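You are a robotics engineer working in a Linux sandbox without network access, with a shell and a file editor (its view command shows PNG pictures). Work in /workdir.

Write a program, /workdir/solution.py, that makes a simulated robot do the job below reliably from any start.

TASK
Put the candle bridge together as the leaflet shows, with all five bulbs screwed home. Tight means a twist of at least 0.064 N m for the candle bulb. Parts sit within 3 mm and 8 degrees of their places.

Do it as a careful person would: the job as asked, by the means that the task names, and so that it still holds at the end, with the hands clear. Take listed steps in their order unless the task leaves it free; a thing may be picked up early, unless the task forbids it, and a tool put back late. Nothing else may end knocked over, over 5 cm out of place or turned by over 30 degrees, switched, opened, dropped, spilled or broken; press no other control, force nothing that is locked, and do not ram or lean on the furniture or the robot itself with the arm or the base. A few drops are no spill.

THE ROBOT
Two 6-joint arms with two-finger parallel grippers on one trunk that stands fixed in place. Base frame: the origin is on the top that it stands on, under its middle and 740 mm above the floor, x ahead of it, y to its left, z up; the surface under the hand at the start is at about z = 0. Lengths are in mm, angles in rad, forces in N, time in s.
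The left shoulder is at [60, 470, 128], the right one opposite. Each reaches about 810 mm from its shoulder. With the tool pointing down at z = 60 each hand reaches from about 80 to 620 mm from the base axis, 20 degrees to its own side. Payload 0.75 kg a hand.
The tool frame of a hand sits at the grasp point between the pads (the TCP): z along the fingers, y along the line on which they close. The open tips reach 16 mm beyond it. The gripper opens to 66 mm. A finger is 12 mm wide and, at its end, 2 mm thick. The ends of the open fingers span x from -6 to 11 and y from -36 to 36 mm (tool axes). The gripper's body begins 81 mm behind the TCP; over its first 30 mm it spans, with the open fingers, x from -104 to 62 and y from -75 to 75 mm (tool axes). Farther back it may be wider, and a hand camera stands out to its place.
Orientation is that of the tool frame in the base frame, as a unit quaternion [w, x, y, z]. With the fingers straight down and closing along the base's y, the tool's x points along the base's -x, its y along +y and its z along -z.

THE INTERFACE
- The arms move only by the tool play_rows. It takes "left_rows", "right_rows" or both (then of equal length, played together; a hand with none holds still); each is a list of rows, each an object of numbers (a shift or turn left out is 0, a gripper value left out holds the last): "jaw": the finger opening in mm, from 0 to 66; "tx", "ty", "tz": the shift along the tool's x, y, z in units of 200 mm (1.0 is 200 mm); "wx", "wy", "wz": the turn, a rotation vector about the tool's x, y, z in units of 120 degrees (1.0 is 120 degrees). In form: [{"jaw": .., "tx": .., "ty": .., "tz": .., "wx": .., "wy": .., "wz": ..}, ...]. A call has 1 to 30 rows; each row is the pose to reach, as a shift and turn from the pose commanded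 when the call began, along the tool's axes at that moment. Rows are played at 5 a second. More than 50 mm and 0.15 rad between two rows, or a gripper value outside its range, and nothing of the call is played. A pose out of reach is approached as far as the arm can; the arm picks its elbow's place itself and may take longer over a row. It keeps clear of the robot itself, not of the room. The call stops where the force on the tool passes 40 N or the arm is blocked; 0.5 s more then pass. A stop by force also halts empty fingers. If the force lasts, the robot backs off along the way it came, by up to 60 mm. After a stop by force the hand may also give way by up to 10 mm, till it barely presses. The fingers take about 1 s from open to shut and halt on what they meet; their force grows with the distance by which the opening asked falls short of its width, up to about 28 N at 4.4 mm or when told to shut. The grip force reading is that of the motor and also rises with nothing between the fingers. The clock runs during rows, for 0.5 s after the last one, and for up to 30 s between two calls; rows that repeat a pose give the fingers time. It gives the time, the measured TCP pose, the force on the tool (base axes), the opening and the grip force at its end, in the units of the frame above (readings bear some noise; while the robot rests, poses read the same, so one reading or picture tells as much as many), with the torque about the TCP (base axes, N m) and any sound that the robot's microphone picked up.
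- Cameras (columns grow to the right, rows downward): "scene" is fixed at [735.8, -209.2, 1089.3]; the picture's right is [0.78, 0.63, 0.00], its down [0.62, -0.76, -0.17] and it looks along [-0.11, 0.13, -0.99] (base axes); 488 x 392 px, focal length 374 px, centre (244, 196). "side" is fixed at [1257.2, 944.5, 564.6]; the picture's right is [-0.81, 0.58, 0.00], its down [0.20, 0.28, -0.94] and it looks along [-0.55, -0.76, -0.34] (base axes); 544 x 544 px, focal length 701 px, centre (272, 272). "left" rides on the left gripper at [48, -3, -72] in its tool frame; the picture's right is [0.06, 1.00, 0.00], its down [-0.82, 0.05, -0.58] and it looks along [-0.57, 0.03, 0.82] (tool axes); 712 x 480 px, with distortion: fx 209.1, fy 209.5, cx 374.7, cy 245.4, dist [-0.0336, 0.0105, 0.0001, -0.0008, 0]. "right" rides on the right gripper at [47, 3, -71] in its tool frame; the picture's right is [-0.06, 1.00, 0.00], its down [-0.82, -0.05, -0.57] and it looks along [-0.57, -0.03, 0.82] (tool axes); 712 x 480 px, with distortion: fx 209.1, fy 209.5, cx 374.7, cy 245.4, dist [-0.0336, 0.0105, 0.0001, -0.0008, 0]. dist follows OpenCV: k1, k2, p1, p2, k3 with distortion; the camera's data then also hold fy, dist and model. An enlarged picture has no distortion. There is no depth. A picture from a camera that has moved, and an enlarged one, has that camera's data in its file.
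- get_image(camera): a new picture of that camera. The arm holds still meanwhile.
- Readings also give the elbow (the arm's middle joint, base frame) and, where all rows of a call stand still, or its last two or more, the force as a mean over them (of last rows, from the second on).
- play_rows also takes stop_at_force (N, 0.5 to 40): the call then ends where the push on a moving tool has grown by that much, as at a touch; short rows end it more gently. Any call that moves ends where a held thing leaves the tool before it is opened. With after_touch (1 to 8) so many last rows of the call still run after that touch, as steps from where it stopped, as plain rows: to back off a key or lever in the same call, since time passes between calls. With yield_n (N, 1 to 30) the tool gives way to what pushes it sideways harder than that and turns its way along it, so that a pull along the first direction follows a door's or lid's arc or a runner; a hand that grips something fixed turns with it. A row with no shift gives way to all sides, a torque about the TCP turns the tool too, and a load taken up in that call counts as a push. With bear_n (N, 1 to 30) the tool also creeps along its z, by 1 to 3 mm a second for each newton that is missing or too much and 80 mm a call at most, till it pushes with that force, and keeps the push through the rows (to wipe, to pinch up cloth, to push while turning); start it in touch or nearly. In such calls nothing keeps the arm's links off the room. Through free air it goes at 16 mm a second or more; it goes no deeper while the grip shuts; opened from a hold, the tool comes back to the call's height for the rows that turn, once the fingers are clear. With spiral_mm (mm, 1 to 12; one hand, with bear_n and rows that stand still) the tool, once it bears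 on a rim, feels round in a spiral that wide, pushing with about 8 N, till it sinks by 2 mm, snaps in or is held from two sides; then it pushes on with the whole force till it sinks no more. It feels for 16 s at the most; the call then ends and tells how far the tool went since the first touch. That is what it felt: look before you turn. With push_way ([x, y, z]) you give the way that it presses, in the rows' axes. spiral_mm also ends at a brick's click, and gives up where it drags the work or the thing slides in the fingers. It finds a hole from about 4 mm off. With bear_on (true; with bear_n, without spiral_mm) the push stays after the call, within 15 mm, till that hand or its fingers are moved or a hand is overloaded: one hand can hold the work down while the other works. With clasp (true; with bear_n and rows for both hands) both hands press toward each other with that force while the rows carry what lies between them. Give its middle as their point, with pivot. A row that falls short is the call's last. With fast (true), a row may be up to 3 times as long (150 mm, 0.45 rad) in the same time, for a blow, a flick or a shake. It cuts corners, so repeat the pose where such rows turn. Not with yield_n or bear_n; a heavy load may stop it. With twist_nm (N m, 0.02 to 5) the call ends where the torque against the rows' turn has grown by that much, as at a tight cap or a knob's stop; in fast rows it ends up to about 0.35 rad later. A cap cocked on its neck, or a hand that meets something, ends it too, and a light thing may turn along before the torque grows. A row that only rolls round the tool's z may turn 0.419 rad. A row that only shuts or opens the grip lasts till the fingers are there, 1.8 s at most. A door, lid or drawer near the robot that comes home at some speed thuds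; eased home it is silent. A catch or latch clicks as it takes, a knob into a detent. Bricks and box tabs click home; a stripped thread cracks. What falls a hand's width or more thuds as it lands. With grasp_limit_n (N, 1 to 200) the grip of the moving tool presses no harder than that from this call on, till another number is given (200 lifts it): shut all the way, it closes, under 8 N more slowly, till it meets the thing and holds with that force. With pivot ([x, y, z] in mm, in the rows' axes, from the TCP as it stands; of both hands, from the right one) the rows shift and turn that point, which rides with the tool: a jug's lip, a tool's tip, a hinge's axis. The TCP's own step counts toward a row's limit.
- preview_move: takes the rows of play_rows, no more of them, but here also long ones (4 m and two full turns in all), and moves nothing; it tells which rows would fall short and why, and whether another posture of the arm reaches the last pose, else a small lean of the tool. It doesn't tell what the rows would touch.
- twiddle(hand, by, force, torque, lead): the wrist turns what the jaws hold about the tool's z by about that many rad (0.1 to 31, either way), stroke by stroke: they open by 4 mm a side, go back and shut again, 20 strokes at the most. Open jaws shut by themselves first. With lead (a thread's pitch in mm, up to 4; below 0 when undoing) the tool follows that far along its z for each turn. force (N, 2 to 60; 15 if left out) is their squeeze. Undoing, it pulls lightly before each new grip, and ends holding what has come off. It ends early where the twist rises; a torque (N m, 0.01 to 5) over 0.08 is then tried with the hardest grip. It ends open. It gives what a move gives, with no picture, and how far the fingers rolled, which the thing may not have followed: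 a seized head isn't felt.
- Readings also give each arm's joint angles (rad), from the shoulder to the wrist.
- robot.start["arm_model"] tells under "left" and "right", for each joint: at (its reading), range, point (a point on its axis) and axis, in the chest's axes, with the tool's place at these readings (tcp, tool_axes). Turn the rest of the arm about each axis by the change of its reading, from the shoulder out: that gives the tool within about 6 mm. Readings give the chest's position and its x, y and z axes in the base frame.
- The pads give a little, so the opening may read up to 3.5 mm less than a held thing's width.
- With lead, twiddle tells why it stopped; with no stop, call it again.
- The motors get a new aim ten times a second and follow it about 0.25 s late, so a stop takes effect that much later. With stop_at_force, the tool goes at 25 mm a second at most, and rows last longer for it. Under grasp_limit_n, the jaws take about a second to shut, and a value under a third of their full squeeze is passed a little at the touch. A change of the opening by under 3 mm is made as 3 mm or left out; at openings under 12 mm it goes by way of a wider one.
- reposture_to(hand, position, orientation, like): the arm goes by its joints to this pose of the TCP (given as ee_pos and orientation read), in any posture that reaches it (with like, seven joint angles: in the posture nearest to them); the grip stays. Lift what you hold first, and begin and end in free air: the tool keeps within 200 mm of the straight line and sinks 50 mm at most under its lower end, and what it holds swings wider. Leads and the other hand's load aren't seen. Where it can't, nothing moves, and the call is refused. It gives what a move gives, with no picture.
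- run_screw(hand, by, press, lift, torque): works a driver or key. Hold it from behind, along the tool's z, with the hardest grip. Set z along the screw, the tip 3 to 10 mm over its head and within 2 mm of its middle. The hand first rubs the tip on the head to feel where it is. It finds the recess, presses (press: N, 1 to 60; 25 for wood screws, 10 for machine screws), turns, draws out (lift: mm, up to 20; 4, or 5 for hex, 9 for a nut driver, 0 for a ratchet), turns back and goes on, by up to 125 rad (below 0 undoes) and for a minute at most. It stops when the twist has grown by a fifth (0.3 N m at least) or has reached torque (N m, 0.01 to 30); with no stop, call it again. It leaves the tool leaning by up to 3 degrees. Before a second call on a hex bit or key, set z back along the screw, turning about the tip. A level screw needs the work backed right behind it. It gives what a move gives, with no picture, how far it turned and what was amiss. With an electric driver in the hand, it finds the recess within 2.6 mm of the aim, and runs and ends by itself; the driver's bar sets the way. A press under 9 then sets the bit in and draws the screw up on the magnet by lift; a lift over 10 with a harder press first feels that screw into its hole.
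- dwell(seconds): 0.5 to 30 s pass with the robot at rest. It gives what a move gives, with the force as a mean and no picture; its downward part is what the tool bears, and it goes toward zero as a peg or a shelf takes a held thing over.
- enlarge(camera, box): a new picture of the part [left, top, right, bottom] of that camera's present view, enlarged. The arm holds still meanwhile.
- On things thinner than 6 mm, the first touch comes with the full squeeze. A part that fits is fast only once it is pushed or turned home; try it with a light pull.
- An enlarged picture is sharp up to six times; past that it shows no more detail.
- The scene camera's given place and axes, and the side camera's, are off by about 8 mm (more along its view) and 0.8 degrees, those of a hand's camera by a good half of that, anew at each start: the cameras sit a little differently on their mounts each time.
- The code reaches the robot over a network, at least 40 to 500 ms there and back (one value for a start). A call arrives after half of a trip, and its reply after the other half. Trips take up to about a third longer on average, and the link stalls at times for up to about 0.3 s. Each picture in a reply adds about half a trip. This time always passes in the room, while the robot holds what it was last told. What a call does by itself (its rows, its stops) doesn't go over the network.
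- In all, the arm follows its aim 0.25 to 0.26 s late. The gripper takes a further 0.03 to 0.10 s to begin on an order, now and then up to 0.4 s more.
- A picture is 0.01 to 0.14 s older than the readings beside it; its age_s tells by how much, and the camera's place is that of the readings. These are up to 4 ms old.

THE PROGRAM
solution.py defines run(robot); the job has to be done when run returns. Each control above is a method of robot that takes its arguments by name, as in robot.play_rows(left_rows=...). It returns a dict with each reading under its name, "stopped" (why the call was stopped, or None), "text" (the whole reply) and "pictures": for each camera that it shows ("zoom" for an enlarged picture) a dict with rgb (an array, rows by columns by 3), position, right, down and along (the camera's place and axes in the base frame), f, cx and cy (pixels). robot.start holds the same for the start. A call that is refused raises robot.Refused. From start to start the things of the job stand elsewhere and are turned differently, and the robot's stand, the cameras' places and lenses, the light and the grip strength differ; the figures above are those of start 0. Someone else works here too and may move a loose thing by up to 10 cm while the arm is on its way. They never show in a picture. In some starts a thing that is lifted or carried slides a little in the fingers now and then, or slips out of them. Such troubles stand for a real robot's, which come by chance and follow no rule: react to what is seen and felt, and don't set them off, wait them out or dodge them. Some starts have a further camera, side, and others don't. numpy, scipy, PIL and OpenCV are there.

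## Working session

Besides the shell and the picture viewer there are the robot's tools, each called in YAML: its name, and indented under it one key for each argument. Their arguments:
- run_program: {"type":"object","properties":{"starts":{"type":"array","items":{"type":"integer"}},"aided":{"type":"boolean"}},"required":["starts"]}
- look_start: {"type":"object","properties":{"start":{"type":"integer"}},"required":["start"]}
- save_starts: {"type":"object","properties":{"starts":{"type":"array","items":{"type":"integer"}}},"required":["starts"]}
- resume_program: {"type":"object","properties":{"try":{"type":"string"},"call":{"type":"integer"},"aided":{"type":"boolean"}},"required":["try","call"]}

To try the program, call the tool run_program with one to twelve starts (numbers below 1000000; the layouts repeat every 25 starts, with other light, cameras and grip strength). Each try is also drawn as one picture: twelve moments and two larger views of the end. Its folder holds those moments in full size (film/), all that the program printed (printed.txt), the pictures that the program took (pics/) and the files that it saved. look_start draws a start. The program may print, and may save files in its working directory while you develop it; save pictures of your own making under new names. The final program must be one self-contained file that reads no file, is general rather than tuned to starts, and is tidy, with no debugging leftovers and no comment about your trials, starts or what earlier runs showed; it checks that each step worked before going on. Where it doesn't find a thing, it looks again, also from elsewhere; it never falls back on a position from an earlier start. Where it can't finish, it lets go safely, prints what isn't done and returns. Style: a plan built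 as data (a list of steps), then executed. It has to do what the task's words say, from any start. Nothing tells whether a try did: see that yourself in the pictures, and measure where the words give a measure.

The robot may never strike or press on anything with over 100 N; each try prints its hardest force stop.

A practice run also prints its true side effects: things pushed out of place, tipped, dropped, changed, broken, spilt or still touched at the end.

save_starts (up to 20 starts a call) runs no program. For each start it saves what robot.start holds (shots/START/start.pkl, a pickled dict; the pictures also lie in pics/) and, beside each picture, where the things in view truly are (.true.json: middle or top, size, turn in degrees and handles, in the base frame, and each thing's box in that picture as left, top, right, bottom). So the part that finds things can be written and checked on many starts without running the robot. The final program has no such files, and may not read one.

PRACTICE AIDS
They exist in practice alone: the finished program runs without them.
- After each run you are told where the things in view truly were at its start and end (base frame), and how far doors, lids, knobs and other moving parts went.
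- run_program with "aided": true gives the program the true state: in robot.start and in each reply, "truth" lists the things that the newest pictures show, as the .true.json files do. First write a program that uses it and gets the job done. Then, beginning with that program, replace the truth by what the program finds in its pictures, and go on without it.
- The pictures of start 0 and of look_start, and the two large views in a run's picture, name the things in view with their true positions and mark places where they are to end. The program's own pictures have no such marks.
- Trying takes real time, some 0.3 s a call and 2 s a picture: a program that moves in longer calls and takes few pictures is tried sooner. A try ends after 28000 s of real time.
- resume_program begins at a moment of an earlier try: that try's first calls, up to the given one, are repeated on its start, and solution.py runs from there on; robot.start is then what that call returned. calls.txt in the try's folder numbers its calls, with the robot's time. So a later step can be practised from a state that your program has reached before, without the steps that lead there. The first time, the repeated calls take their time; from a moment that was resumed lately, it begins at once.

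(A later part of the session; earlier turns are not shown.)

```bash
cd /workdir; cat src/h_plan.py
```

```text
# ---------------------------------------------------------------- room for the hand

def hand_points():
    """Points on the hand (tool frame), on which side of the jaw each rides, and how many of them are the fingers'."""
    finger = []
    for z in (16, 11, 5, -3, -13, -25, -38, -50, -63):
        left, right, inner, outer = (np.interp(-z, -FINGER[:, 0], FINGER[:, k]) for k in range(1, 5))
        finger += [(x, outer, z) for x in np.linspace(left, right, 3 if z > 0 else 4)]
        finger += [(left, inner, z), (right, inner, z)]
    finger = np.array(finger)
    body = [(x, y, -76) for x in (-19, 0, 19) for y in np.linspace(-75, 75, 11)]
    body += [(x, y, -98) for x in (-19, 19) for y in (-75, 75)] + [(x, y, -97) for x in (-35, 32) for y in (-25, 0, 25)]
    body += [(x, y, z) for x in (42, 62) for y in (-8, 8) for z in (-72, -94)]
    body += [(x, y, z) for x, z in ((-114, -118), (-105, -96), (-84, -105), (-62, -114), (-48, -105))
             for y in (-23, 0, 23)]
    body += [(40 * np.cos(a), 40 * np.sin(a), z) for a in np.arange(8) * np.pi / 4 for z in (-135, -190)]
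    sides = np.r_[np.full(len(finger), -1), np.ones(len(finger)), np.zeros(len(body))]
    return np.float32(np.vstack([finger * (1, -1, 1), finger, body])), np.float32(sides), 2 * len(finger)


HAND_POINTS, JAW_SIDES, FINGER_POINTS = hand_points()
ARM_POINTS = 8
# Room sideways (by its number) and below that fingers, body and arm must have, should have and would like,
# and what each lack costs; last, the room on a journey.
ROOM_SIZES = (0, 2, 4, 8, 14, 42, 60)
ROOM_NEEDS = np.repeat([((0, 0), (1, 1), (2, 2), (4, 18)), ((2, 4), (3, 7), (4, 12), (4, 20)),
                        ((5, 40), (5, 50), (6, 60), (6, 62))],
                       (FINGER_POINTS, len(HAND_POINTS) - FINGER_POINTS, ARM_POINTS), 0).astype(np.int32)
ROOM_COSTS = (np.inf, 1.2, 0.4)
SKINS = {kind: shape.skin(0.7)[:, :3] for kind, shape in SHAPES.items()}
LONGEST = 598.0


class Room:
    """The heights of all that stands on the table, widened by several margins."""

    def __init__(self, world, without=()):
        self.cells, heights, self.snags = world.terrain.cells, world.terrain.heights.copy(), world.snags
        pegs = [apply(T, PEG.skin(0.7)[:, :3]) for shape, T in world.solids('rack') if shape is PEG]
        sheet = np.mgrid[-205:8:0.7, -219:219:0.7, 0:1].reshape(3, -1).T
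        sheet[:, 2] = np.interp(sheet[:, 0], (-205, -160, -148, 8), (0, 270, 270, 0))
        X = np.vstack(pegs + [apply(world.fixtures['leaflet'], sheet)]
                      + [apply(part.T, SKINS[part.kind]) for part in world.parts if part not in without])
        np.maximum.at(heights.ravel(), self.cells(X), np.round(X[:, 2]).astype(np.int16))
        self.maps = np.array([cv2.dilate(heights, cv2.getStructuringElement(
            cv2.MORPH_ELLIPSE if r < 20 else cv2.MORPH_RECT, (2 * r + 1,) * 2)) for r in ROOM_SIZES])

    def spare(self, X, needs):
        return (X[..., 2] - needs[:, 1] - self.maps.take(self.cells(X) + needs[:, 0] * self.maps[0].size)).min(-1)

    @staticmethod
    def points(arm, q, jaw):
        elbow, wrist, tool = chain(q + arm.zeros)
        tool = np.float32(arm.foot @ tool)
        hand = HAND_POINTS @ np.swapaxes(tool[:, :3, :3], 1, 2) + tool[:, None, :3, 3]
        hand += JAW_SIDES[:, None] * (tool[:, :3, 1] * np.float32(jaw / 2).reshape(-1, 1))[:, None]
        links = [elbow * 0.6, elbow * 0.8] + [elbow + (wrist - elbow) * t for t in np.linspace(0, 1, ARM_POINTS - 2)]
        return np.concatenate([hand, np.float32(apply(arm.foot, np.stack(links, 1)))], 1)

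    def cost(self, arm, q, jaw):
        """How cramped the arm is at each set of joint angles."""
        X, cost, k = self.points(arm, q, jaw), np.zeros(len(q)), np.arange(len(q))
        for rung in (2, 1, 0):
            k = k[self.spare(X[k], ROOM_NEEDS[:, rung]) < 0]
            cost[k] = ROOM_COSTS[rung]
        return cost

    def headroom(self, arm, q):
        """The height that the arm and its load have to spare on a journey, at each set of joint angles."""
        spare = self.spare(self.points(arm, q, max(arm.jaw, arm.opening)), ROOM_NEEDS[:, 3])
        if arm.held:
            T = arm.tool_at(q) @ arm.held.grip
            load = arm.held.part.shape.corners @ np.swapaxes(T[:, :3, :3], 1, 2) + T[:, None, :3, 3]
            spare = np.minimum(spare, self.spare(load, ROOM_NEEDS[:1, 3]))
        return spare


def raised(tools, by):
    """Tool poses moved as nearly upwards as they can be with a thing staying between the open fingers."""
    across = tools[..., :3, 1]
    return shifted(tools, by * unit(UP - across * across[..., 2:]))


def column(arm, T):
    """Joint angles on the way up from a tool pose, every 10 mm, drawn in where the arm is too short."""
    rises = np.arange(0.0, 380, 10)[:, None]
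    slanting = np.minimum(rises, 0 if arm.held else 30)
    tools = shifted(raised(T, slanting), (rises - slanting) * UP)
    wrists = tools[:, :3, 3] - tools[:, :3, 2] * HAND - arm.foot[:3, 3]
    longest = np.clip(dist(wrists[0]), LONGEST, LONGEST + 3)
    beyond = np.hypot(*wrists[:, :2].T) - np.sqrt(np.maximum(longest ** 2 - wrists[:, 2] ** 2, 200 ** 2))
    path = arm.joints_for(shifted(tools, -unit(wrists * (1, 1, 0)) * np.maximum(beyond, 0)[:, None]))
    for below, q in zip(path, path[1:]):
        if np.abs(q - below)[3:].max() > 0.3 or q[4] < JOINT_LOW[4] + 0.03:
            q[3:] = below[3:]
        np.clip(q, JOINT_LOW, JOINT_HIGH, out=q)
    return path


def first_clear(room, arm, path):
    return int(np.argmax(np.r_[room.headroom(arm, path[:-1]) >= 0, True]))


def clear_above(room, arm, T, least=0):
    path = column(arm, T)
    return arm.tool_at(path[max(least, first_clear(room, arm, path))])


def route(room, arm, goal):
    """The lowest clear way to a tool pose, as three joint paths: up, across and down."""
    columns = [column(arm, T) for T in (arm.tool, goal)]
    clear = [first_clear(room, arm, path) for path in columns]
    heights = [arm.tool_at(path)[:, 2, 3] for path in columns]
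    for level in range(0, 460, 15):
        up, down = (path[:max(k, np.searchsorted(z, level)) + 1] for path, k, z in zip(columns, clear, heights))
        across = np.linspace(up[-1], down[-1], int(np.abs(up[-1] - down[-1]) @ (70, 70, 50, 20, 20, 12)) + 2)
        if room.headroom(arm, across).min() >= -2:
            return up, across, down[::-1]
    return None


# ---------------------------------------------------------------- choosing grips and carries

PAD = np.array([4.5, 0.0, 11.0])
BEARINGS = np.arange(90) * 4 * DEG
ABOVE, FALL = 14.0, 6.0
JAW_ROOM = (7.0, 3.5)
SQUEEZES = {'tree': 27, 'cup': 16, 'sleeve': 16, 'bulb': 18}
# A part is held gently by its ends; a bulb is held lightly while its thread takes, so as not to jolt the bridge.
GENTLE_SQUEEZE, ENTRY_SQUEEZE, SCREW_SQUEEZE = 9, 7, 25
# The camera sees little of a part that points at it, and little of the bridge from under a level hand.
LEAN_RISKS = ((-78, -65, -55, -45, -12, 0, 55, 65, 78, 90, 110), (0.3, 0.1, 0.2, 0.7, 0.7, 0, 0, 0.2, 1.5, 3.5, 0.6))
# A cup or a tree's hole that is seen edge-on is hard to aim with.
EDGE_ON_RISKS = {'tree': 1.2, 'cup': 6.0, 'sleeve': 0.0, 'bulb': 0.0}


def grip_pose(height, lean, pad=PAD):
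    """A part's pose in the tool when a point of the pads is at a height on its axis and the tool leans from it."""
    R = rot_y(np.pi - lean * DEG)
    return inverse(pose(R, height * UP - R @ pad))


def centred(grip):
    """A part's pose in the tool once the pads have shut on its sides; one held by its ends stays as it is."""
    if abs(grip[1, 2]) > 0.7:
        return grip
    pinched = apply(grip, apply(inverse(grip), PAD) * UP)
    return nudged(grip, np.r_[0, -pinched[1], 0, turn_onto(grip[:3, 2], grip[:3, 2] * (1, 0, 1))], pinched)


class Grips:
    """Ways to hold a part: for each one its pose in the tool, its width between the pads and a risk."""

    def __init__(self, rows):
        self.rows = rows
        self.poses, self.widths, self.risks = (np.array(values) for values in zip(*rows))


def firm_grips(kind, heights):
    leans = [0] + [sign * lean for lean in (12, 24, 35, 45, 55, 65, 78, 90, 110, 130) for sign in (1, -1)]
    return Grips([(grip_pose(height, lean), 2 * SHAPES[kind].r, risk + np.interp(lean, *LEAN_RISKS))
                  for height, risk in heights for lean in leans])


def slight_grips(kind, heights):
    """Holds with the very fingertips or from end to end, good enough to shift a part along the table."""
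    shape = SHAPES[kind]
    rows = [(grip_pose(height, lean, np.array([x, 0, 13.5])), 2 * shape.r, 1.0 + 0.3 * (x != 4.5))
            for height in heights for lean in range(-150, 180, 10)
            for x in (4.5, 4.5 - 3 * np.sign(lean * np.cos(lean * DEG)))]
    for angle, x in itertools.product((90, -90), (4.5, 2.5, 6.5)):
        R = rot_about(0, angle * DEG)
        rows.append((pose(R, (x, 0, 11) - R @ shape.centre), shape.top - shape.bottom, 1.2 + 0.3 * (x != 4.5)))
    return Grips(rows)


FIRM = {'tree': firm_grips('tree', ((20, 0), (24.5, 0.1))), 'cup': firm_grips('cup', ((6.5, 0), (9, 0.15))),
        'sleeve': firm_grips('sleeve', ((30, 0.1), (48, 0))), 'bulb': firm_grips('bulb', ((17.5, 0), (23, 0.4)))}
SLIGHT = {'tree': slight_grips('tree', (15, 20, 25)), 'cup': slight_grips('cup', (6, 9)),
          'sleeve': slight_grips('sleeve', (8, 30, 52)), 'bulb': slight_grips('bulb', (14, 20, 27, 32))}


def strain(arm, tools):
    """Joint angles for tool poses, and how awkward each is; infinite where it is out of reach."""
    q = arm.joints_for(tools)
    length = np.linalg.norm(tools[..., :3, 3] - tools[..., :3, 2] * HAND - arm.foot[:3, 3], axis=-1)
    cost = (np.maximum(length - 560, 0) / 36) ** 2 + 0.5 * (1 + tools[..., 2, 2]) + 0.5 * np.abs(tools[..., 2, 1])
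    cost += 0.08 * q[..., 3] ** 2 + 0.02 * q[..., 5] ** 2 + 3 * np.maximum(0.5 - q[..., 4], 0)
    inside = ((q > JOINT_LOW + 0.04) & (q < JOINT_HIGH - 0.06)).all(-1)
    return q, np.where(inside & (length < LONGEST) & (tools[..., 2, 2] < 0.1), cost, np.inf)


def judge(room, arm, tools, widths, lift):
    """The cost of each tool pose for taking or leaving a part of some width, and the jaw opening to use."""
    q, cost = strain(arm, tools)
    k, widths = cost < np.inf, np.broadcast_to(widths, cost.shape)
    above, there = strain(arm, raised(tools[k], lift))
    cost[k] = np.where(np.abs(above - q[k]).max(1, initial=0) < 0.8, np.maximum(cost[k], there), np.inf)
    cramped, jaws = np.full(cost.shape, np.inf), np.zeros(cost.shape)
    for spare, risk in zip(JAW_ROOM, (0.0, 0.5)):
        jaw = np.minimum(widths + 2 * spare, WIDE_OPEN)
        tight = np.where((cost < np.inf) & (cramped > risk), risk, np.inf)
        k = tight < np.inf
        tight[k] += room.cost(arm, q[k], jaw[k])
        k = (tight < np.inf) & (np.abs(tools[..., 2, 1]) > 0.1)
        tight[k] = np.maximum(tight[k], room.cost(arm, arm.joints_for(raised(tools[k], 15)), jaw[k]))
        jaws, cramped = np.where(tight < cramped, jaw, jaws), np.minimum(cramped, tight)
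    return cost + cramped, jaws


class Holds:
    """For a part's pose, each grip's best tool pose about the part's axis, with its cost and its jaw opening."""

    def __init__(self, room, arm, T, grips, lift):
        tools = (T @ pose(rot_z(BEARINGS)))[None] @ inverse(grips.poses)[:, None]
        cost, jaws = judge(room, arm, tools, grips.widths[:, None], lift)
        for snag in room.snags:
            near = np.linalg.norm(tools[..., :3, 3] - snag[:3, 3], axis=-1) < 15
            cost += near * ((tools[..., :3, :3] * snag[:3, :3]).sum((-2, -1)) > 1 + 2 * np.cos(25 * DEG))
        beside = sum(np.minimum(np.roll(cost, by, 1), 4) for by in (-2, -1, 1, 2)) / 4
        cost = 0.85 * cost + 0.15 * beside
        best = np.arange(len(tools)), cost.argmin(1)
        self.cost, self.tools, self.jaws = cost[best], tools[best], jaws[best]


def pick_poses(part):
    """A sleeve is the same from either end."""
    T = axis_pose(part.T[:3, 3], part.axis, UP if abs(part.axis[2]) < 0.99 else (1, 0, 0))
    if part.kind == 'sleeve' and part.axis[2] < 0.8:
        return [T, T @ pose(rot_y(np.pi), (0, 0, part.shape.top))]
    return [T]


def table_spots(world, room, kind, lying):
    """Clear patches of the table before the bridge and beside the boards."""
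    shape, B = SHAPES[kind], world.fixtures['bridge']
    places = [np.array([x, y, 0.0]) for x, y in itertools.product(B[0, 3] + np.array([-115, 115]), (-90, -30, 30, 90))]
    places += [np.array([x, y, 0.0]) for x, y in itertools.product((330, 460), (-560, -490, -340, 340, 490, 560))]
    places = [p for p in places if room.maps[6 if lying else 5].take(room.cells(p)) == 0
              and p[0] < world.fixtures['edge'][0, 3] - 80]
    if not lying:
        return [Spot(kind, None, p - shape.bottom * UP, risk=0.3) for p in places if kind in ('cup', 'sleeve')]
    axes = directions(np.pi / 2, np.arange(8) * np.pi / 4)
    nearest = [min(places, key=lambda p: dist(p, (400, side * 400, 0))) for side in (-1, 1) if places]
    return [Spot(kind, None, p + shape.r * UP - axis * shape.centre[2], axis=axis, risk=3.0)
            for p in nearest for axis in axes]


class Carry:
    """An arm takes a part at a tool pose to a spot, on its way to a seat if any; grip is its pose in the tool."""

    def __init__(self, cost, arm, part, T, tool, jaw, width, spot):
        self.cost, self.arm, self.part, self.spot = cost, arm, part, spot
        self.tool, self.jaw, self.width = tool, jaw, width
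        self.grip = self.steady_grip = inverse(tool) @ T
        self.seat, self.failures = None, 0
        self.squeeze = GENTLE_SQUEEZE if width > 40 else SQUEEZES[part.kind]


class Planner:
    """Finds the first carry on the cheapest way of some parts of one kind to a seat, or else to the table."""

    CARRY = 2.0

    def __init__(self, world, arms, kind, seat=None, without=()):
        self.world, self.arms, self.kind, self.without = world, arms, kind, without
        self.room, self.known = Room(world, without), {}
        self.upright = [spot for spot in SOCKET_SPOTS + SEATS['bulb'] if spot.kind == kind and world.is_free(spot)]
        self.upright += table_spots(world, self.room, kind, False)
        self.lying = table_spots(world, self.room, kind, True)
        self.goals = [seat] if seat else [spot for spot in self.upright + self.lying if not spot.fixture]

    def holds(self, arm, spot, grips, fall=0.0):
        depth = spot.let_go - (0 if spot.fixture else fall)
        return Holds(self.room, arm, spot.pose(self.world, depth), grips, spot.let_go + ABOVE)

    def costs(self, spot):
        """The cost of each arm and firm grip at a spot."""
        if spot not in self.known:
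            grips = FIRM[self.kind]
            edge_on = (spot in SEATS[self.kind]) & (grips.poses[:, 2, 2] > -np.cos(50 * DEG))
            costs = np.array([self.holds(arm, spot, grips).cost for arm in self.arms])
            self.known[spot] = costs + EDGE_ON_RISKS[self.kind] * edge_on
        return self.known[spot]

    def stages(self):
        """Ever more spots, each with the cost of getting on from it to a goal, and the cost that is good enough."""
        for stations, good_enough in (([], 6.5), (self.upright, 13.0), (self.upright + self.lying, 16.0)):
            spots = self.goals + [spot for spot in stations if spot not in self.goals]
            there = np.array([self.costs(spot) for spot in spots])
            left = np.array([spot.risk * (not spot.fixture) if spot in self.goals else np.inf for spot in spots])
            for _ in range(3):
                onward = there + FIRM[self.kind].risks + self.CARRY + (there + left[:, None, None]).min(0)
                left = np.minimum(left, onward.min((1, 2)) + [spot.risk for spot in spots])
            yield spots, left, good_enough

    def first_carry(self, parts):
        rooms = {part: Room(self.world, [part, *self.without]) for part in parts}
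        places = [(part, T, a, arm) for part in parts for T in pick_poses(part) for a, arm in enumerate(self.arms)]
        grips, choices = FIRM[self.kind], []
        picks = [Holds(rooms[part], arm, T, grips, 25.0) for part, T, _, arm in places]

        def choose(place, holds, grips, onward, spots):
            part, T, _, arm = place
            total = onward + holds.cost + grips.risks + self.CARRY
            s, g = np.unravel_index(total.argmin(), total.shape)
            if total[s, g] < np.inf:
                hold = holds.tools[g], holds.jaws[g], grips.widths[g]
                choices.append(Carry(total[s, g], arm, part, T, *hold, spots[s]))

        def best():
            return min(choices, key=lambda carry: carry.cost + carry.part.failures, default=None)

        for spots, left, good_enough in self.stages():
            there = np.array([self.costs(spot) for spot in spots]) + left[:, None, None]
            for place, holds in zip(places, picks):
                choose(place, holds, grips, there[:, place[2]], spots)
            if choices and best().cost < good_enough:
                return best()
        flat = [k for k, spot in enumerate(spots) if not spot.fixture and left[k] < np.inf]
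        for place in places if flat else ():
            part, T, _, arm = place
            cost = Holds(rooms[part], arm, T, SLIGHT[self.kind], 12.0).cost + SLIGHT[self.kind].risks
            if cost.min() < np.inf:
                grips = Grips([SLIGHT[self.kind].rows[g] for g in np.argsort(cost)[:8]])
                onward = np.array([self.holds(arm, spots[k], grips).cost + left[k] for k in flat])
                choose(place, Holds(rooms[part], arm, T, grips, 12.0), grips, onward, [spots[k] for k in flat])
        return best()

    def leave(self, carry):
        """The spot, the tool pose there and the jaw opening that suit the grip that a part is truly held in."""
        grips = Grips([(carry.grip, carry.width, 0.0)])
        if carry.spot and self.world.is_free(carry.spot):
            holds = self.holds(carry.arm, carry.spot, grips, FALL)
            if holds.cost[0] < np.inf:
                return carry.spot, holds.tools[0], holds.jaws[0]
        spots, left, _ = list(self.stages())[-1]
        holds = [self.holds(carry.arm, spot, grips, FALL) for spot in spots]
        total = np.minimum(left, 50) + [hold.cost[0] for hold in holds]
        k = total.argmin()
        return (spots[k], holds[k].tools[0], holds[k].jaws[0]) if total[k] < np.inf else None


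def carried_along(tool, old, new):
    """A tool pose moved with a part, without following the part's turn about its own axis."""
    return nudged(tool, np.r_[new[:3, 3] - old[:3, 3], turn_onto(old[:3, 2], new[:3, 2])], old[:3, 3])


def viewpoint(room, arm, at, solids, aside=0.0, distance=210.0):
    """A clear tool pose from which the camera sees a point between the fingers, from a bearing beside the arm's own."""
    bearing = np.arctan2(*(at - arm.shoulder)[1::-1])
    swing, tilt, roll = np.mgrid[-60:61:30, 0:61:15, -150:151:50].reshape(3, -1) * DEG
    R = tool_axes(bearing + swing, tilt, roll)
    sight = R @ unit((-0.35, 0, 1))
    tools = pose(R, at - distance * sight - R @ arm.mount[:3, 3])
    q, cost = strain(arm, tools)
    cost += 3 * np.linalg.norm(sight - directions(152 * DEG, bearing + aside), axis=1) + 0.1 * np.abs(q - arm.q).sum(1)
    cost[room.headroom(arm, q) < 0] = np.inf
    order = [k for k in np.argsort(cost)[:30] if cost[k] < np.inf]
    return next((tools[k] for k in order if not hidden(solids, at - distance * sight[k], at[None])[0]), None)


SHOVE_GRIPS = np.array([grip_pose(0, sign * lean) for lean in (50, 70, 90, 110, 130) for sign in (1, -1)])
SHOVE_JAW = 5.0


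def clear_shifts(world, room, arms, part):
    """Level shifts that keep a part clear of all else and on the table, each with how bad a place it leads to."""
    core = part.centre + 0.75 * (apply(part.T, SKINS[part.kind][::20]) - part.centre)
    around = np.vstack([r * directions(np.pi / 2, BEARINGS) for r in (25, 40, 55)])
    for way in directions(np.pi / 2, BEARINGS[::2]):
        for shift in np.arange(5, 75, 5)[:, None] * way:
            X = core + shift
            if (X[:, 2] <= room.maps[0].take(room.cells(X))).any() or X[:, 0].max() > world.fixtures['edge'][0, 3] - 30:
                break
            if round(dist(shift)) in (25, 45, 70):
                T = shifted(part.T, shift)
                grip = min(Holds(room, arm, T, FIRM[part.kind], 25.0).cost.min() for arm in arms)
                crowding = (room.maps[0].take(room.cells(part.centre + shift + around)) > part.centre[2]).mean()
                yield min(grip, 8) + 4 * crowding + 1 - abs(way @ part.axis), shift


def shove_tool(room, bare, arm, start, shift):
    """The cost of the best tool pose for lowering the fingertips to a start and moving them by a shift, and the pose."""
    tools = (axis_pose(start, shift, UP) @ pose(rot_z(BEARINGS[::2])))[:, None] @ inverse(SHOVE_GRIPS)
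    tools = tools.reshape(-1, 4, 4)
    cost = judge(room, arm, tools, SHOVE_JAW - 2 * JAW_ROOM[1], 25.0)[0]
    for along in np.linspace(0, shift, 7)[1:]:
        k = cost < np.inf
        q, there = strain(arm, shifted(tools[k], along))
        cost[k] = np.maximum(cost[k], there + bare.cost(arm, q, SHOVE_JAW))
    return cost.min(), tools[cost.argmin()]


def best_shove(world, arms, part):
    """The arm, the tool pose behind a low part and the shift that push it to where it is easier to grip."""
    room, bare = Room(world), Room(world, [part])
    floor = float(world.terrain.least.take(room.cells(part.centre)))
    skin, best = apply(part.T, SKINS[part.kind]), (np.inf, None)
    shifts = clear_shifts(world, bare, arms, part) if part.centre[2] < floor + 19 else ()
    for (badness, shift), aside, arm in itertools.product(sorted(shifts, key=lambda pair: pair[0]), (0, 3, -3), arms):
        if badness < best[0]:
            way = unit(shift)
            rear = skin[skin @ way < (skin @ way).min() + 5].mean(0) - 14 * way + aside * np.cross(UP, way)
            cost, tool = shove_tool(room, bare, arm, np.r_[rear[:2], floor + 9], shift + 6 * way)
            best = min(best, (badness + cost + abs(aside) / 6, (arm, tool, shift)), key=lambda pair: pair[0])
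    return best[1]


SCREW_GRIPS = np.array([grip_pose(18, 0, np.array([3, 0, 11]))]
                       + [grip_pose(18.5, lean) for lean in (15, 25, 35, 45, 55, 65)])
SCREW_JAW = 32.0


def longest_stroke(room, arms, T):
    """The arm, the grip and the bearings of the longest clockwise turn that a hand can give a bulb."""
    strokes = []
    for arm, (g, grip) in itertools.product(arms, enumerate(SCREW_GRIPS)):
        tools = T @ pose(rot_z(-BEARINGS)) @ inverse(grip)
        q, cost = strain(arm, tools)
        cost[cost < np.inf] += room.cost(arm, q[cost < np.inf], SCREW_JAW) * 3
        linked = (np.maximum(cost, np.roll(cost, -1)) < 3) & (np.abs(q - np.roll(q, -1, 0)).max(1) < 0.2)
        for first in np.nonzero(linked & ~np.roll(linked, 1))[0]:
            arc = np.argmin(np.roll(linked, -first)) * BEARINGS[1]
            strokes.append((arc * (1.5 if g == 0 else 1 - 0.03 * g), arm, grip, -BEARINGS[first], arc))
    return max(strokes, key=lambda stroke: stroke[0])[1:] if strokes else None
```

```bash
cd /workdir; cat src/g_world.py src/j_run.py; sed -n 320,330p src/i_job.py
```

```text
# ---------------------------------------------------------------- what is known of the workplace

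COUNTS = {'tree': 4, 'cup': 5, 'sleeve': 5, 'bulb': 5}
POST_MOUTHS = [foot + POST_HEIGHT * UP for foot in POST_FEET]
# How far below the mouth of its place a part's foot is: at the least and as a rule when it is let go, and at rest.
DEPTHS = {'tree': (4.5, 9.0, 12.0), 'cup': (6.0, 22.0, POST_HEIGHT + 0.7), 'sleeve': (10.0, 35.0, POST_HEIGHT - 1.7),
          'bulb': (2.3, 4.2, 4.2)}
STAND_DEPTHS = {'tree': 12.0, 'bulb': 10.3}
BULB_ENGAGED, BULB_HOME = 5.5, 9.7


class Spot:
    """A place for a part: a hole or post of a fixture with the depths below its mouth, or a patch of the table."""

    def __init__(self, kind, fixture, mouth, depths=(0.0, 0.0, 0.0), axis=UP, risk=0.0):
        self.kind, self.fixture, self.mouth, self.axis = kind, fixture, np.array(mouth, float), axis
        (self.enough, self.let_go, self.at_rest), self.risk = depths, risk

    def pose(self, world, depth):
        own = axis_pose(self.mouth - depth * UP, self.axis)
        return world.fixtures[self.fixture] @ own if self.fixture else own


SEATS = {kind: [Spot(kind, 'bridge', mouth, DEPTHS[kind], risk=1.0)
                for mouth in (TREE_HOLES if kind == 'tree' else POST_MOUTHS)] for kind in SHAPES}
STAND_SPOTS = [Spot(kind, 'stand', mouth, (depth,) * 3)
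               for kind, depth in STAND_DEPTHS.items() for mouth in STAND_HOLES[kind]]
# On its way from one arm to the other, a tree may wait in an empty socket, where it can lean.
SOCKET_SPOTS = [Spot('tree', 'bridge', mouth, (7.0, 9.0, 11.0), risk=0.7) for mouth in POST_MOUTHS[1:4]]
SOCKET_LEANS = [(0, 0)] + [(tilt * DEG, bearing * DEG) for tilt in (7, 14) for bearing in range(0, 360, 30)]


class World:
    """The poses of the fixtures and the parts.

    Phantoms were not there on a closer look, snags are tool poses that failed; parts were brought to visited spots."""

    def __init__(self, fixtures):
        self.fixtures, self.parts, self.phantoms, self.snags, self.visited = fixtures, [], [], [], []
        self.terrain = Terrain(fixtures)

    def solids(self, *names):
        return [solid for name in names for solid in placed(FIXTURES[name], self.fixtures[name])]

    def screens(self):
        return [(LEAFLET_SPACE, self.fixtures['leaflet']), (BEYOND_TABLE, self.fixtures['edge'])]

    def loose(self, kind=None):
        return [part for part in self.parts if not part.seated and kind in (None, part.kind)]

    def seated(self, kind=None):
        return [part for part in self.parts if part.seated and kind in (None, part.kind)]

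    def aboard(self):
        return [part for part in self.parts if part.spot]

    def in_seat(self, seat):
        return next((part for part in self.seated() if part.spot is seat), None)

    def short_of(self):
        return [kind for kind, count in COUNTS.items() if len(self.trusted(kind)) < count]

    def trusted(self, kind):
        return [part for part in self.parts if part.kind == kind and (part.seated or not part.doubts)]

    def is_covered(self, part):
        return any(other.spot.mouth[1] == part.spot.mouth[1] and other.centre[2] > part.centre[2]
                   for other in self.seated())

    def adopt(self, fixtures):
        """Take in new poses of fixtures; the parts on the bridge ride with it."""
        back = inverse(self.fixtures['bridge'])
        self.fixtures.update(fixtures)
        for part in self.aboard():
            part.T = self.fixtures['bridge'] @ back @ part.T
        self.terrain = Terrain(self.fixtures)

    def is_free(self, spot):
        T = spot.pose(self, spot.at_rest)
        centre, r = apply(T, SHAPES[spot.kind].centre), SHAPES[spot.kind].r
        others = self.parts if spot.kind == 'tree' else self.loose()
        return not self.in_seat(spot) and clearance([part.solid for part in others], centre) > r + 1

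    def evidence(self, view, around, radius, screens=()):
        return Evidence(view.around(around, radius + 45, 0.8), self.terrain, self.solids('bridge', 'rack', 'stand'),
                        self.screens() + list(screens))

    def update(self, view, around, radius, screens=(), phantoms=()):
        """Find anew the parts that a view shows about a point; one that should be there and is not found is doubted."""
        def inside(part):
            return not part.spot and dist(part.centre[:2], around[:2]) < radius

        def rivals(part):
            return [old for old in self.loose()
                    if (old.kind == part.kind and dist(old.centre, part.centre) < 1.6 * old.shape.r)
                    or (old in shown and clearance([part.solid], old.centre) < old.shape.r - 1)]

        evidence = self.evidence(view, around, radius, screens)
        shown = [part for part in self.parts
                 if inside(part) and evidence.shows(part, [other for other in self.parts if other is not part])]
        evidence.explain([part for part in self.parts if part not in shown])
        likely = [Part(spot.kind, spot.pose(self, spot.at_rest), 4.0) for spot in STAND_SPOTS]
        likely += [Part(part.kind, part.T, 0.5) for part in shown]
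        found = [part for part in evidence.find(around, radius, filter(inside, likely))
                 if not any(other.kind == part.kind and dist(other.centre, part.centre) < 12 for other in phantoms)
                 and not any(old.share > 2 * part.share and not old.doubts for old in rivals(part))]
        for part in shown:
            part.doubts += 1
        for part in found:
            for old in rivals(part):
                part.failures = max(part.failures, old.failures)
                self.drop(old)
        self.parts = [part for part in self.parts if part.spot or part.doubts < 3] + found
        for kind, count in COUNTS.items():
            ranked = sorted(self.trusted(kind), key=lambda part: (bool(part.spot), part.share + 0.1 * (part in found)))
            for part in ranked[:-count]:
                self.drop(part)
        return [part for part in found if part in self.parts]

    def find_aboard(self, view):
        """Find again parts of the kinds that are short, at the places on the bridge that such parts were brought to."""
        taken = [part.spot for part in self.aboard()]
        spots = [spot for spot in self.visited if spot.kind in self.short_of() and spot not in taken]
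        evidence = self.evidence(view, self.fixtures['bridge'][:3, 3], 215) if spots else None
        for spot in spots:
            T, seated = spot.pose(self, spot.at_rest), spot not in SOCKET_SPOTS
            poses = [T] if seated else [axis_pose(T[:3, 3], directions(*lean)) for lean in SOCKET_LEANS]
            part = max((evidence.best_near(Part(spot.kind, P)) for P in poses), key=lambda part: part.score)
            if part.score > 0:
                part.T, part.spot, part.seated, part.checked = T if seated else part.T, spot, seated, seated
                self.add(part)

    def review(self, view):
        """With a view of the whole table: forget doubted parts that are not needed; doubt seated ones not seen."""
        self.parts = [part for part in self.parts if part in self.trusted(part.kind) or part.kind in self.short_of()]
        evidence = self.evidence(view, self.fixtures['bridge'][:3, 3], 215) if self.seated() else None
        for part in self.seated():
            score, most = evidence.rate(evidence.best_near(part))
            part.checked &= score > -0.1 * (most + 3)

    def add(self, part):
        self.parts.append(part)
        self.phantoms = [other for other in self.phantoms if dist(other.centre, part.centre) > 30]

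    def drop(self, part):
        """Forget a part that is not where it was thought to be."""
        if part in self.parts:
            self.parts.remove(part)


# ---------------------------------------------------------------- the plan

# The leaflet's order of the kinds; within a kind, the places that are hardest to reach come first.
ORDER = {'tree': (1, 2, 0, 3), 'cup': (4, 3, 2, 1, 0), 'sleeve': (4, 3, 2, 1, 0), 'bulb': (0, 1, 2, 3, 4)}
Step = namedtuple('Step', 'words action is_done subject tries')


def make_plan(job):
    plan = [Step('get over a mishap', job.recover, job.is_steady, (), 100),
            Step('find the bridge and the parts', job.survey, job.is_surveyed, (), 40)]
    plan += [Step(f'line the {arm.side} arm up with the bridge', job.calibrate, job.is_calibrated, (arm,), 6)
             for arm in job.arms]
    for kind, places in ORDER.items():
        for place in places:
            seat = SEATS[kind][place]
            plan.append(Step(f'find a {kind} for place {place + 1}', job.look_for, job.is_at_hand, (seat,), 6))
            plan.append(Step(f'put a {kind} in place {place + 1}', job.fill, job.is_filled, (seat,), 30))
            if kind == 'bulb':
                plan.append(Step(f'screw bulb {place + 1} home', job.screw, job.is_tight, (seat,), 12))
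        plan.append(Step(f'check the {kind}s', job.inspect, job.is_inspected, (kind,), 20))
    return plan + [Step('take the hands away', job.withdraw, job.is_withdrawn, (), 10),
                   Step('look the finished bridge over', job.survey, job.is_reviewed, (), 4)]


def unfinished(plan):
    return [step for step in plan if not step.is_done(*step.subject)]


def execute(job, plan):
    """Work on the first step that is not done, until all are done or one has had all its tries."""
    tried = Counter()
    while (left := unfinished(plan)) and tried[left[0]] < left[0].tries:
        step = left[0]
        tried[step] += 1
        try:
            step.action(*step.subject)
        except (Mishap, job.robot.Refused, ArithmeticError, LookupError, ValueError, cv2.error) as mishap:
            print(f'Trouble while trying to {step.words}: {mishap}')
            job.shaken = True


def run(robot):
    job = Job(robot)
    plan = make_plan(job)
    execute(job, plan)
    execute(job, [step for step in plan if step.action in (job.recover, job.withdraw)])
    for step in unfinished(plan):
        print('Not done:', step.words)
        if not (self.pinpoint(arm, arm.look(3, part.centre), part) and self.follow_part(carry, part)):
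            part.failures += 0.7
            return
        arm.jaw, start, goal = float(carry.jaw), raised(carry.tool, 22), apply(carry.tool, PAD)
        part.failures, part.exact = part.failures + 2, False
        try:
            arm.slide(start, 8)
            if arm.ease(PAD, goal, unit(goal - apply(start, PAD)), 5, 8, 1.2) > 3.5:
                raise Mishap(f'the fingers do not get round a {part.kind}')
            if not -5 < arm.grip(0, carry.squeeze) - carry.width < 1.5:
                raise Mishap(f'the grip on a {part.kind} reads {arm.opening} mm')
```

```bash
cd /workdir; cat src/d_arm.py src/b_models.py
```

```text
# ---------------------------------------------------------------- the arms

UPPER_ARM, ELBOW_OFFSET, FOREARM, HAND = 305.85, 0.19596, 300.0, 199.7
JOINT_LOW = np.array([-2.6, -1.2, 0.42, -2.9, 0.25, -2.95])
JOINT_HIGH = np.array([2.6, 1.17, 2.9, 2.9, 2.13, 2.95])
# A joint comes to rest SAG beyond its command, less PLAY in the direction that it last moved.
SAG = np.array([0.0, 8.5, 9.5, 0.0, -0.5, 0.0]) / 1000
PLAY = np.array([4.6, 11.5, 8.5, 2.5, 3.0, 5.6]) / 1000
# The big joints stick and slip, so small sideways corrections fall mostly to the wrist.
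STEERING = np.array([0.2, 0.4, 0.15, 1.0, 1.0, 0.3])
# What may be amiss in an arm: joint zeros, the camera's shift and turn on its mount, the foot's shift and tilt.
AMISS = np.array([0.02, 0.012, 0.012] + [0.025] * 3 + [3.5] * 3 + [0.006] * 3 + [20, 20, 3] + [0.005] * 2)
POSE_NOISE = np.diag([0.25] * 3 + [0.0008] * 3) ** 2
WIDE_OPEN = 66.0


class Mishap(Exception):
    """Something did not go as planned."""


class Stopped(Mishap):
    """The robot ended a move early."""


def chain(q):
    """Elbow, wrist and tool pose for joint angles (... x 6), reckoned from the shoulder."""
    waist = rot_z(q[..., 0])
    elbow = (waist @ rot_y(q[..., 1] + ELBOW_OFFSET))[..., 2] * UPPER_ARM
    forearm = waist @ rot_y(q[..., 1] + q[..., 2])
    wrist = elbow + forearm[..., 2] * FOREARM
    R = forearm @ rot_z(q[..., 3]) @ rot_y(q[..., 4]) @ rot_z(q[..., 5])
    return elbow, wrist, pose(R, wrist + R[..., 2] * HAND)


def unchain(T):
    """Joint angles for tool poses (... x 4 x 4) reckoned from the shoulder; the arm is stretched if too short."""
    x, y, z = np.moveaxis(T[..., :3, 3] - T[..., :3, 2] * HAND, -1, 0)
    cosine = (x * x + y * y + z * z - UPPER_ARM ** 2 - FOREARM ** 2) / (2 * UPPER_ARM * FOREARM)
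    bend = np.arccos(np.clip(cosine, -1, 1))
    lean = np.arctan2(np.hypot(x, y), z) - np.arctan2(FOREARM * np.sin(bend), UPPER_ARM + FOREARM * np.cos(bend))
    waist = np.arctan2(y, x)
    M = np.swapaxes(rot_z(waist) @ rot_y(lean + bend), -1, -2) @ T[..., :3, :3]
    return np.stack([waist, lean - ELBOW_OFFSET, bend + ELBOW_OFFSET, np.arctan2(M[..., 1, 2], M[..., 0, 2]),
                     np.arccos(np.clip(M[..., 2, 2], -1, 1)), np.arctan2(M[..., 2, 1], -M[..., 2, 0])], -1)


def within_limits(q):
    return ((q > JOINT_LOW) & (q < JOINT_HIGH)).all(-1)


def tool_axes(bearing, tilt, roll):
    """A tool that points down, tilted towards a bearing; with no roll its camera is on the near, lower side."""
    return rot_z(bearing) @ rot_y(np.pi - np.asarray(tilt)) @ rot_z(roll)


def paced(path, step=32.0, swing=0.12):
    """A joint path cut anew into rows that start and end gently."""
    fine = np.vstack([np.linspace(a, b, 12, endpoint=False) for a, b in zip(path, path[1:])] + [path[-1:]])
    T = chain(fine)[2]
    moves = twist_between(T[:-1], T[1:])
    effort = np.max([np.linalg.norm(moves[:, :3], axis=1) / step, np.linalg.norm(moves[:, 3:], axis=1) / swing,
                     np.abs(np.diff(fine, axis=0)).max(1) / 0.14], 0)
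    done = np.r_[0, np.cumsum(effort + 1e-9)]
    if done[-1] < 2:
        marks = np.linspace(0, done[-1], int(done[-1] * 2) + 2)[1:]
    else:
        marks = np.r_[np.linspace(0.4, done[-1] - 0.7, int(done[-1] - 1.1) + 2), done[-1] - 0.2, done[-1]]
    return np.stack([np.interp(marks, done, fine[:, j]) for j in range(6)], 1)


class Arm:
    """One arm with its camera. Poses are true ones: the arm learns from pictures what is amiss in its readings."""

    def __init__(self, robot, side):
        self.robot, self.side = robot, side
        self.outward = 1.0 if side == 'left' else -1.0
        self.shoulder = np.array([60.0, 470 * self.outward, 128.0])
        self.read(robot.start)
        picture = robot.start['pictures'][side]
        self.read_mount = inverse(shifted(chain(self.q)[2], self.shoulder)) @ camera_pose(picture)
        self.focal, self.middle = picture['f'], np.array([picture['cx'], picture['cy']])
        self.size = np.array(picture['rgb'].shape[1::-1], float)
        self.balance = np.ones(3)
        self.command, self.jaw, self.held = self.q - SAG * 0.6, WIDE_OPEN, None
        self.forget()

    def forget(self):
        self.sightings, self.amiss, self.doubt = [], np.zeros(len(AMISS)), np.eye(len(AMISS))
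        self.calibrated, self.misses = False, 0
        self.zeros, self.mount, self.foot = self.build(self.amiss)

    def read(self, reply):
        w, x, y, z = reply[self.side + '_orientation']
        R = Rotation.from_quat([x, y, z, w]).as_matrix()
        self.q = unchain(pose(R, np.array(reply[self.side + '_ee_pos']) - self.shoulder))
        self.opening, self.force = reply[self.side + '_opening'], np.array(reply[self.side + '_force'])

    def build(self, amiss):
        e = amiss * AMISS
        return e[:6], nudged(self.read_mount, e[6:12]), pose(turn([e[15], e[16], 0]), self.shoulder + e[12:15])

    def tool_at(self, q):
        return self.foot @ chain(q + self.zeros)[2]

    def joints_for(self, T):
        return unchain(inverse(self.foot) @ T) - self.zeros

    @property
    def tool(self):
        return self.tool_at(self.q)

    @property
    def camera(self):
        return self.tool @ self.mount

    def camera_slopes(self, q):
        """The camera's poses at some joint angles, and their twists with each thing amiss (N x 6 x 17)."""
        cameras = self.tool_at(q) @ self.mount
        slopes = []
        for change in 0.01 * np.eye(len(AMISS)):
            zeros, mount, foot = self.build(self.amiss + change)
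            slopes.append(twist_between(cameras, foot @ chain(q + zeros)[2] @ mount) / 0.01)
        return cameras, np.stack(slopes, -1)

    def learn(self, camera, cov):
        """Take in where the camera truly is at the present joint angles."""
        self.sightings.append((self.q, camera, np.linalg.inv(2 * cov + POSE_NOISE)))
        q, seen, weights = (np.array(column) for column in zip(*self.sightings))
        trust = np.ones(len(q))
        for _ in range(3):
            cameras, A = self.camera_slopes(q)
            misses = twist_between(cameras, seen)
            WA = weights @ A * trust[:, None, None]
            self.doubt = np.linalg.inv(np.einsum('nik,nil->kl', A, WA) + np.eye(len(AMISS)))
            step = self.doubt @ (np.einsum('nik,ni->k', WA, misses) - self.amiss)
            misses -= A @ step
            trust = 1 / (1 + (np.einsum('ni,nij,nj->n', misses, weights, misses) / 25) ** 2)
            self.amiss = self.amiss + step
            self.zeros, self.mount, self.foot = self.build(self.amiss)

    def camera_spread(self):
        """The twists, as columns, by which the camera may be off its reckoned pose."""
        A = self.camera_slopes(self.q[None])[1][0]
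        return np.linalg.cholesky(A @ self.doubt @ A.T + 4 * POSE_NOISE)

    def look(self, zoom, at=None):
        """A view from the hand's camera, enlarged about a point; by default about the middle of its upper half."""
        centre = self.middle * (1, 0.5)
        if at is not None:
            local = apply(inverse(self.camera), at)
            centre = self.middle + self.focal * local[:2] / max(local[2], 1.0)
        corner = np.clip(centre - self.size / zoom / 2, 0, self.size - self.size / zoom)
        box = [int(round(x)) for x in (*corner, *(corner + self.size / zoom))]
        picture = self.robot.enlarge(camera=self.side, box=box)['pictures']['zoom']
        self.q = unchain(shifted(camera_pose(picture) @ inverse(self.read_mount), -self.shoulder))
        return view_of(picture, self.camera, self.balance)

    def send(self, commands, **options):
        """Play commanded joint angles as rows."""
        gap = twist_between(chain(self.command)[2], chain(commands[0])[2])
        rows_for_gap = int(max(dist(gap[:3]) / 45, dist(gap[3:]) / 0.14)) + 1
        commands = np.vstack([np.linspace(self.command, commands[0], rows_for_gap + 1)[1:], commands[1:]])
        for first in range(0, len(commands), 30):
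            part = commands[first:first + 30]
            steps = twist_between(pose(), inverse(chain(self.command)[2]) @ chain(part)[2])
            steps /= [200] * 3 + [120 * DEG] * 3
            rows = [dict(zip(('tx', 'ty', 'tz', 'wx', 'wy', 'wz'), map(float, s)), jaw=self.jaw) for s in steps]
            reply = self.robot.play_rows(**{self.side + '_rows': rows}, **options)
            self.read(reply)
            self.command = self.q - SAG if reply['stopped'] else part[-1]
            if reply['stopped']:
                raise Stopped(f"the {self.side} arm was stopped: {reply['stopped']}")

    def play(self, rows, touching=False, **options):
        """Go through joint angles, leading each joint by its play; in free air the command is then reckoned anew."""
        commands, rest, command = [], self.q, self.command
        for q in rows:
            moving = np.abs(q - rest) > 0.0004
            command = np.where(moving, q - SAG + PLAY * np.sign(q - rest), command)
            rest = np.where(moving, q, rest)
            commands.append(command)
        far = np.abs(rows[-1] - self.q) > 0.05
        self.send(np.array(commands), **options)
        if not touching:
            self.command = self.command + np.where(far, 0.6, 0.4) * (self.q - rest)

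    def follow(self, path, step=32.0, **options):
        self.play(paced(np.vstack([self.q, path]), step), **options)

    def line(self, start, end):
        """Joint angles along a straight way between two tool poses."""
        twist = twist_between(start, end)
        n = int(max(dist(twist[:3]) / 12, dist(twist[3:]) / 0.08)) + 1
        return self.joints_for(np.array([nudged(start, twist * k / n) for k in range(1, n + 1)]))

    def slide(self, T, step=20.0, **options):
        self.follow(self.line(self.tool, T), step, **options)

    def settle(self, T, tolerance=(1.0, 1.0, 1.5), point=(0, 0, 0), tries=6):
        """Bring a point of the tool to where it is at the pose T; gives the miss."""
        miss = apply(self.tool, point) - apply(T, point)
        for _ in range(tries):
            if dist(miss / tolerance) < 1 and dist(twist_between(self.tool, T)[3:]) < 0.02:
                break
            self.slide(T)
            miss = apply(self.tool, point) - apply(T, point)
        return miss

    def ease(self, point, goal, way, step, gate, tolerance=0.9):
        """Bring a point of the tool to a goal in short steps, or as far as it goes freely; gives the distance left.

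        The point is steered onto the straight way by the time that it is as far from the goal as the gate.
        At the end the strain is taken off the joints, so that the hand stays put while its fingers move."""
        ahead = self.joints_for(shifted(self.tool, goal - apply(self.tool, point))) - self.q
        sense, owed = np.sign(ahead) * (np.abs(ahead) > 0.004), np.zeros(6)
        command = self.command + sense * np.maximum(0.8 * PLAY - sense * (self.command - self.q + SAG), 0)
        free = np.inf
        for count in range(36):
            q, here = self.q, apply(self.tool, point)
            J = np.array([apply(T, point) - here for T in self.tool_at(q + 1e-4 * np.eye(6))]).T / 1e-4
            left, behind, push = (goal - here) @ way, way @ J @ owed, -self.force @ way
            free = min(free, max(push, 2)) if count else free
            if left < 0.5 or push > free + 9 or behind > (5 if push > free + 3 else 14):
                break
            aside, strain = goal - here - left * way, J @ owed - behind * way
            forward = min(left, step) * np.clip(2 - dist(aside) / (tolerance + 0.25 * abs(left - gate)), 0.25, 1)
            wanted = strain + 0.7 * aside
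            sideways = STEERING * (np.linalg.pinv(J * STEERING) @ (wanted * min(1, 4 / (dist(wanted) + 1e-9)) - strain))
            change = self.joints_for(shifted(self.tool, forward * way)) - q + sideways
            command = command + change
            self.send(np.linspace(self.command, command, 3)[1:])
            owed = (owed + change - (self.q - q)) * (0.6 if (apply(self.tool, point) - here) @ way > forward / 2 else 1)
        self.send((command - owed - 0.6 * PLAY * sense)[None])
        return (goal - apply(self.tool, point)) @ way

    def grip(self, jaw, force=200):
        self.jaw = float(np.clip(jaw, 0, WIDE_OPEN))
        self.send(self.command[None], grasp_limit_n=force)
        return self.opening

    def spread_fingers(self):
        """Have the fingers open wide with the next move, unless they hold something."""
        if not self.held:
            self.jaw = WIDE_OPEN


# ---------------------------------------------------------------- the things of the job

BASE_TOP = 20.8
STEP_TOPS = (44.3, 68.3, 92.3, 68.3, 44.3)
POST_HEIGHT = 64.5
POST_FEET = [np.array([-20.0, 82.5 * (k - 2), z]) for k, z in enumerate(STEP_TOPS)]
TREE_HOLES = [np.array([31.0, y, BASE_TOP]) for y in (-125.0, -42.0, 42.0, 125.0)]

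POST = Lathe([(0, 0, BRASS, 0), (7.45, 0, BRASS, 1), (7.45, 61.3, BRASS, 0), (6.5, POST_HEIGHT, BRASS, 1),
              (5.45, POST_HEIGHT, DARK, 1), (5.45, 53, DARK, 0), (0, 53, DARK, 0)])
BRIDGE = ([(Block((-50, -220.1, 6.0), (50, 220.1, BASE_TOP), RED), pose())]
          + [(Block((-43.6, -half, low), (3.6, half, top), RED), pose())
             for half, low, top in ((199.7, BASE_TOP, 44.1), (116.9, 44.1, 68.1), (34.4, 68.1, 92.1))]
          + [(POST, pose(p=p)) for p in POST_FEET]
          + [(Bore(4.2), pose(p=p)) for p in TREE_HOLES])

# The rack with pegs for the sleeves, the stand with holes for trees and bulbs, and the leaflet on its prop.
RACK_TOP, STAND_TOP = 12.0, 20.0
RACK_PEGS = [np.array([64.0 * k, -40.0, RACK_TOP]) for k in range(-2, 3)]
STAND_HOLES = {'tree': [np.array([64.0 * k - 96, -35.0, STAND_TOP]) for k in range(4)],
               'bulb': [np.array([64.0 * k, 35.0, STAND_TOP]) for k in range(-2, 3)]}
PEG = Lathe([(0, 0, WOOD, 0), (6, 0, WOOD, 0), (6, 14.5, WOOD, 1), (0, 14.5, WOOD, 0)])
LEANING = pose(rot_y(-30 * DEG))
FIXTURES = {
    'bridge': BRIDGE,
    'rack': ([(Block((-159.8, -79.7, 0), (159.8, 79.7, RACK_TOP), WOOD, False), pose())]
             + [(PEG, pose(p=p)) for p in RACK_PEGS]),
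    'stand': ([(Block((-160, -70, 0), (160, 70, STAND_TOP), PLAIN, False), pose())]
              + [(Bore(r), pose(p=p)) for kind, r in (('tree', 4.4), ('bulb', 5.2)) for p in STAND_HOLES[kind]]),
    'leaflet': [(Block((-2, -211, 0), (0, 211, 304), PLAIN), LEANING)],
}
LEAFLET_SPACE = Hull([(x, y, z) for x, z in ((8, -5), (-148, 270), (-160, 270), (-205, -5)) for y in (-219, 219)])
BEYOND_TABLE = Block((-8, -2000, -10), (2000, 2000, 1), PLAIN)

SHAPES = {
    'tree': Lathe([(0, 0, WOOD, 0), (2.6, 0, WOOD, 1), (4, 1.6, WOOD, 0), (4, 12, GREEN, 1), (8.9, 12, GREEN, 1),
                   (8.9, 25.85, GREEN, 1), (5.15, 28.65, GREEN, 0), (7.6, 28.65, GREEN, 1), (2.85, 36.55, GREEN, 0),
                   (5.35, 36.55, GREEN, 1), (0.6, 46.3, GREEN, 0), (0, 46.3, GREEN, 0)]),
    'cup': Lathe([(8.1, 0.7, BRASS, 1), (18, 0.7, BRASS, 1), (18, 10.9, BRASS, 1), (16.4, 10.9, BRASS, 1),
                  (16.4, 2.4, BRASS, 1), (8.1, 2.4, BRASS, 1)]),
    'sleeve': Lathe([(8.9, 0, WHITE, 1), (10.95, 0, WHITE, 1), (10.95, 60, WHITE, 1), (8.9, 60, DARK, 1)]),
    'bulb': Lathe([(0, 0, PLAIN, 0), (2.6, 0, PLAIN, 0), (4.55, 2, PLAIN, 0), (4.55, 10.3, PLAIN, 0),
                   (8.95, 10.3, WHITE, 1), (8.95, 22.3, GLASS, 1), (9.2, 27, GLASS, 0), (8.45, 33, GLASS, 0),
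                   (6.85, 40, GLASS, 0), (4.6, 47, GLASS, 0), (1, 55.6, GLASS, 0), (0, 56.1, GLASS, 0)]),
}

# A finger from its tip back, in the tool frame: z, least x, most x, and its two faces as y beyond half the opening.
FINGER = np.array([(16, -0.7, 9.7, 0, 1.5), (-30, -19.5, 23, 5, 23.5), (-50, -27, 28.5, 7.2, 27),
                   (-76, -20, 20, 8, 28)])


def finger_hull(grown):
    return Hull([(x, y, z + grown) for z, left, right, inner, outer in FINGER
                 for x in (left - grown, right + grown) for y in (inner - grown, outer + grown)])


def mirrored(hull):
    return Hull(hull.corners * (1, -1, 1))


FINGER_SCREENS = (mirrored(finger_hull(1.8)), finger_hull(1.8))


def fingers(tool, opening, hulls=FINGER_SCREENS):
    return [(hull, tool @ pose(p=(0, sign * opening / 2, 0))) for hull, sign in zip(hulls, (-1, 1))]
```

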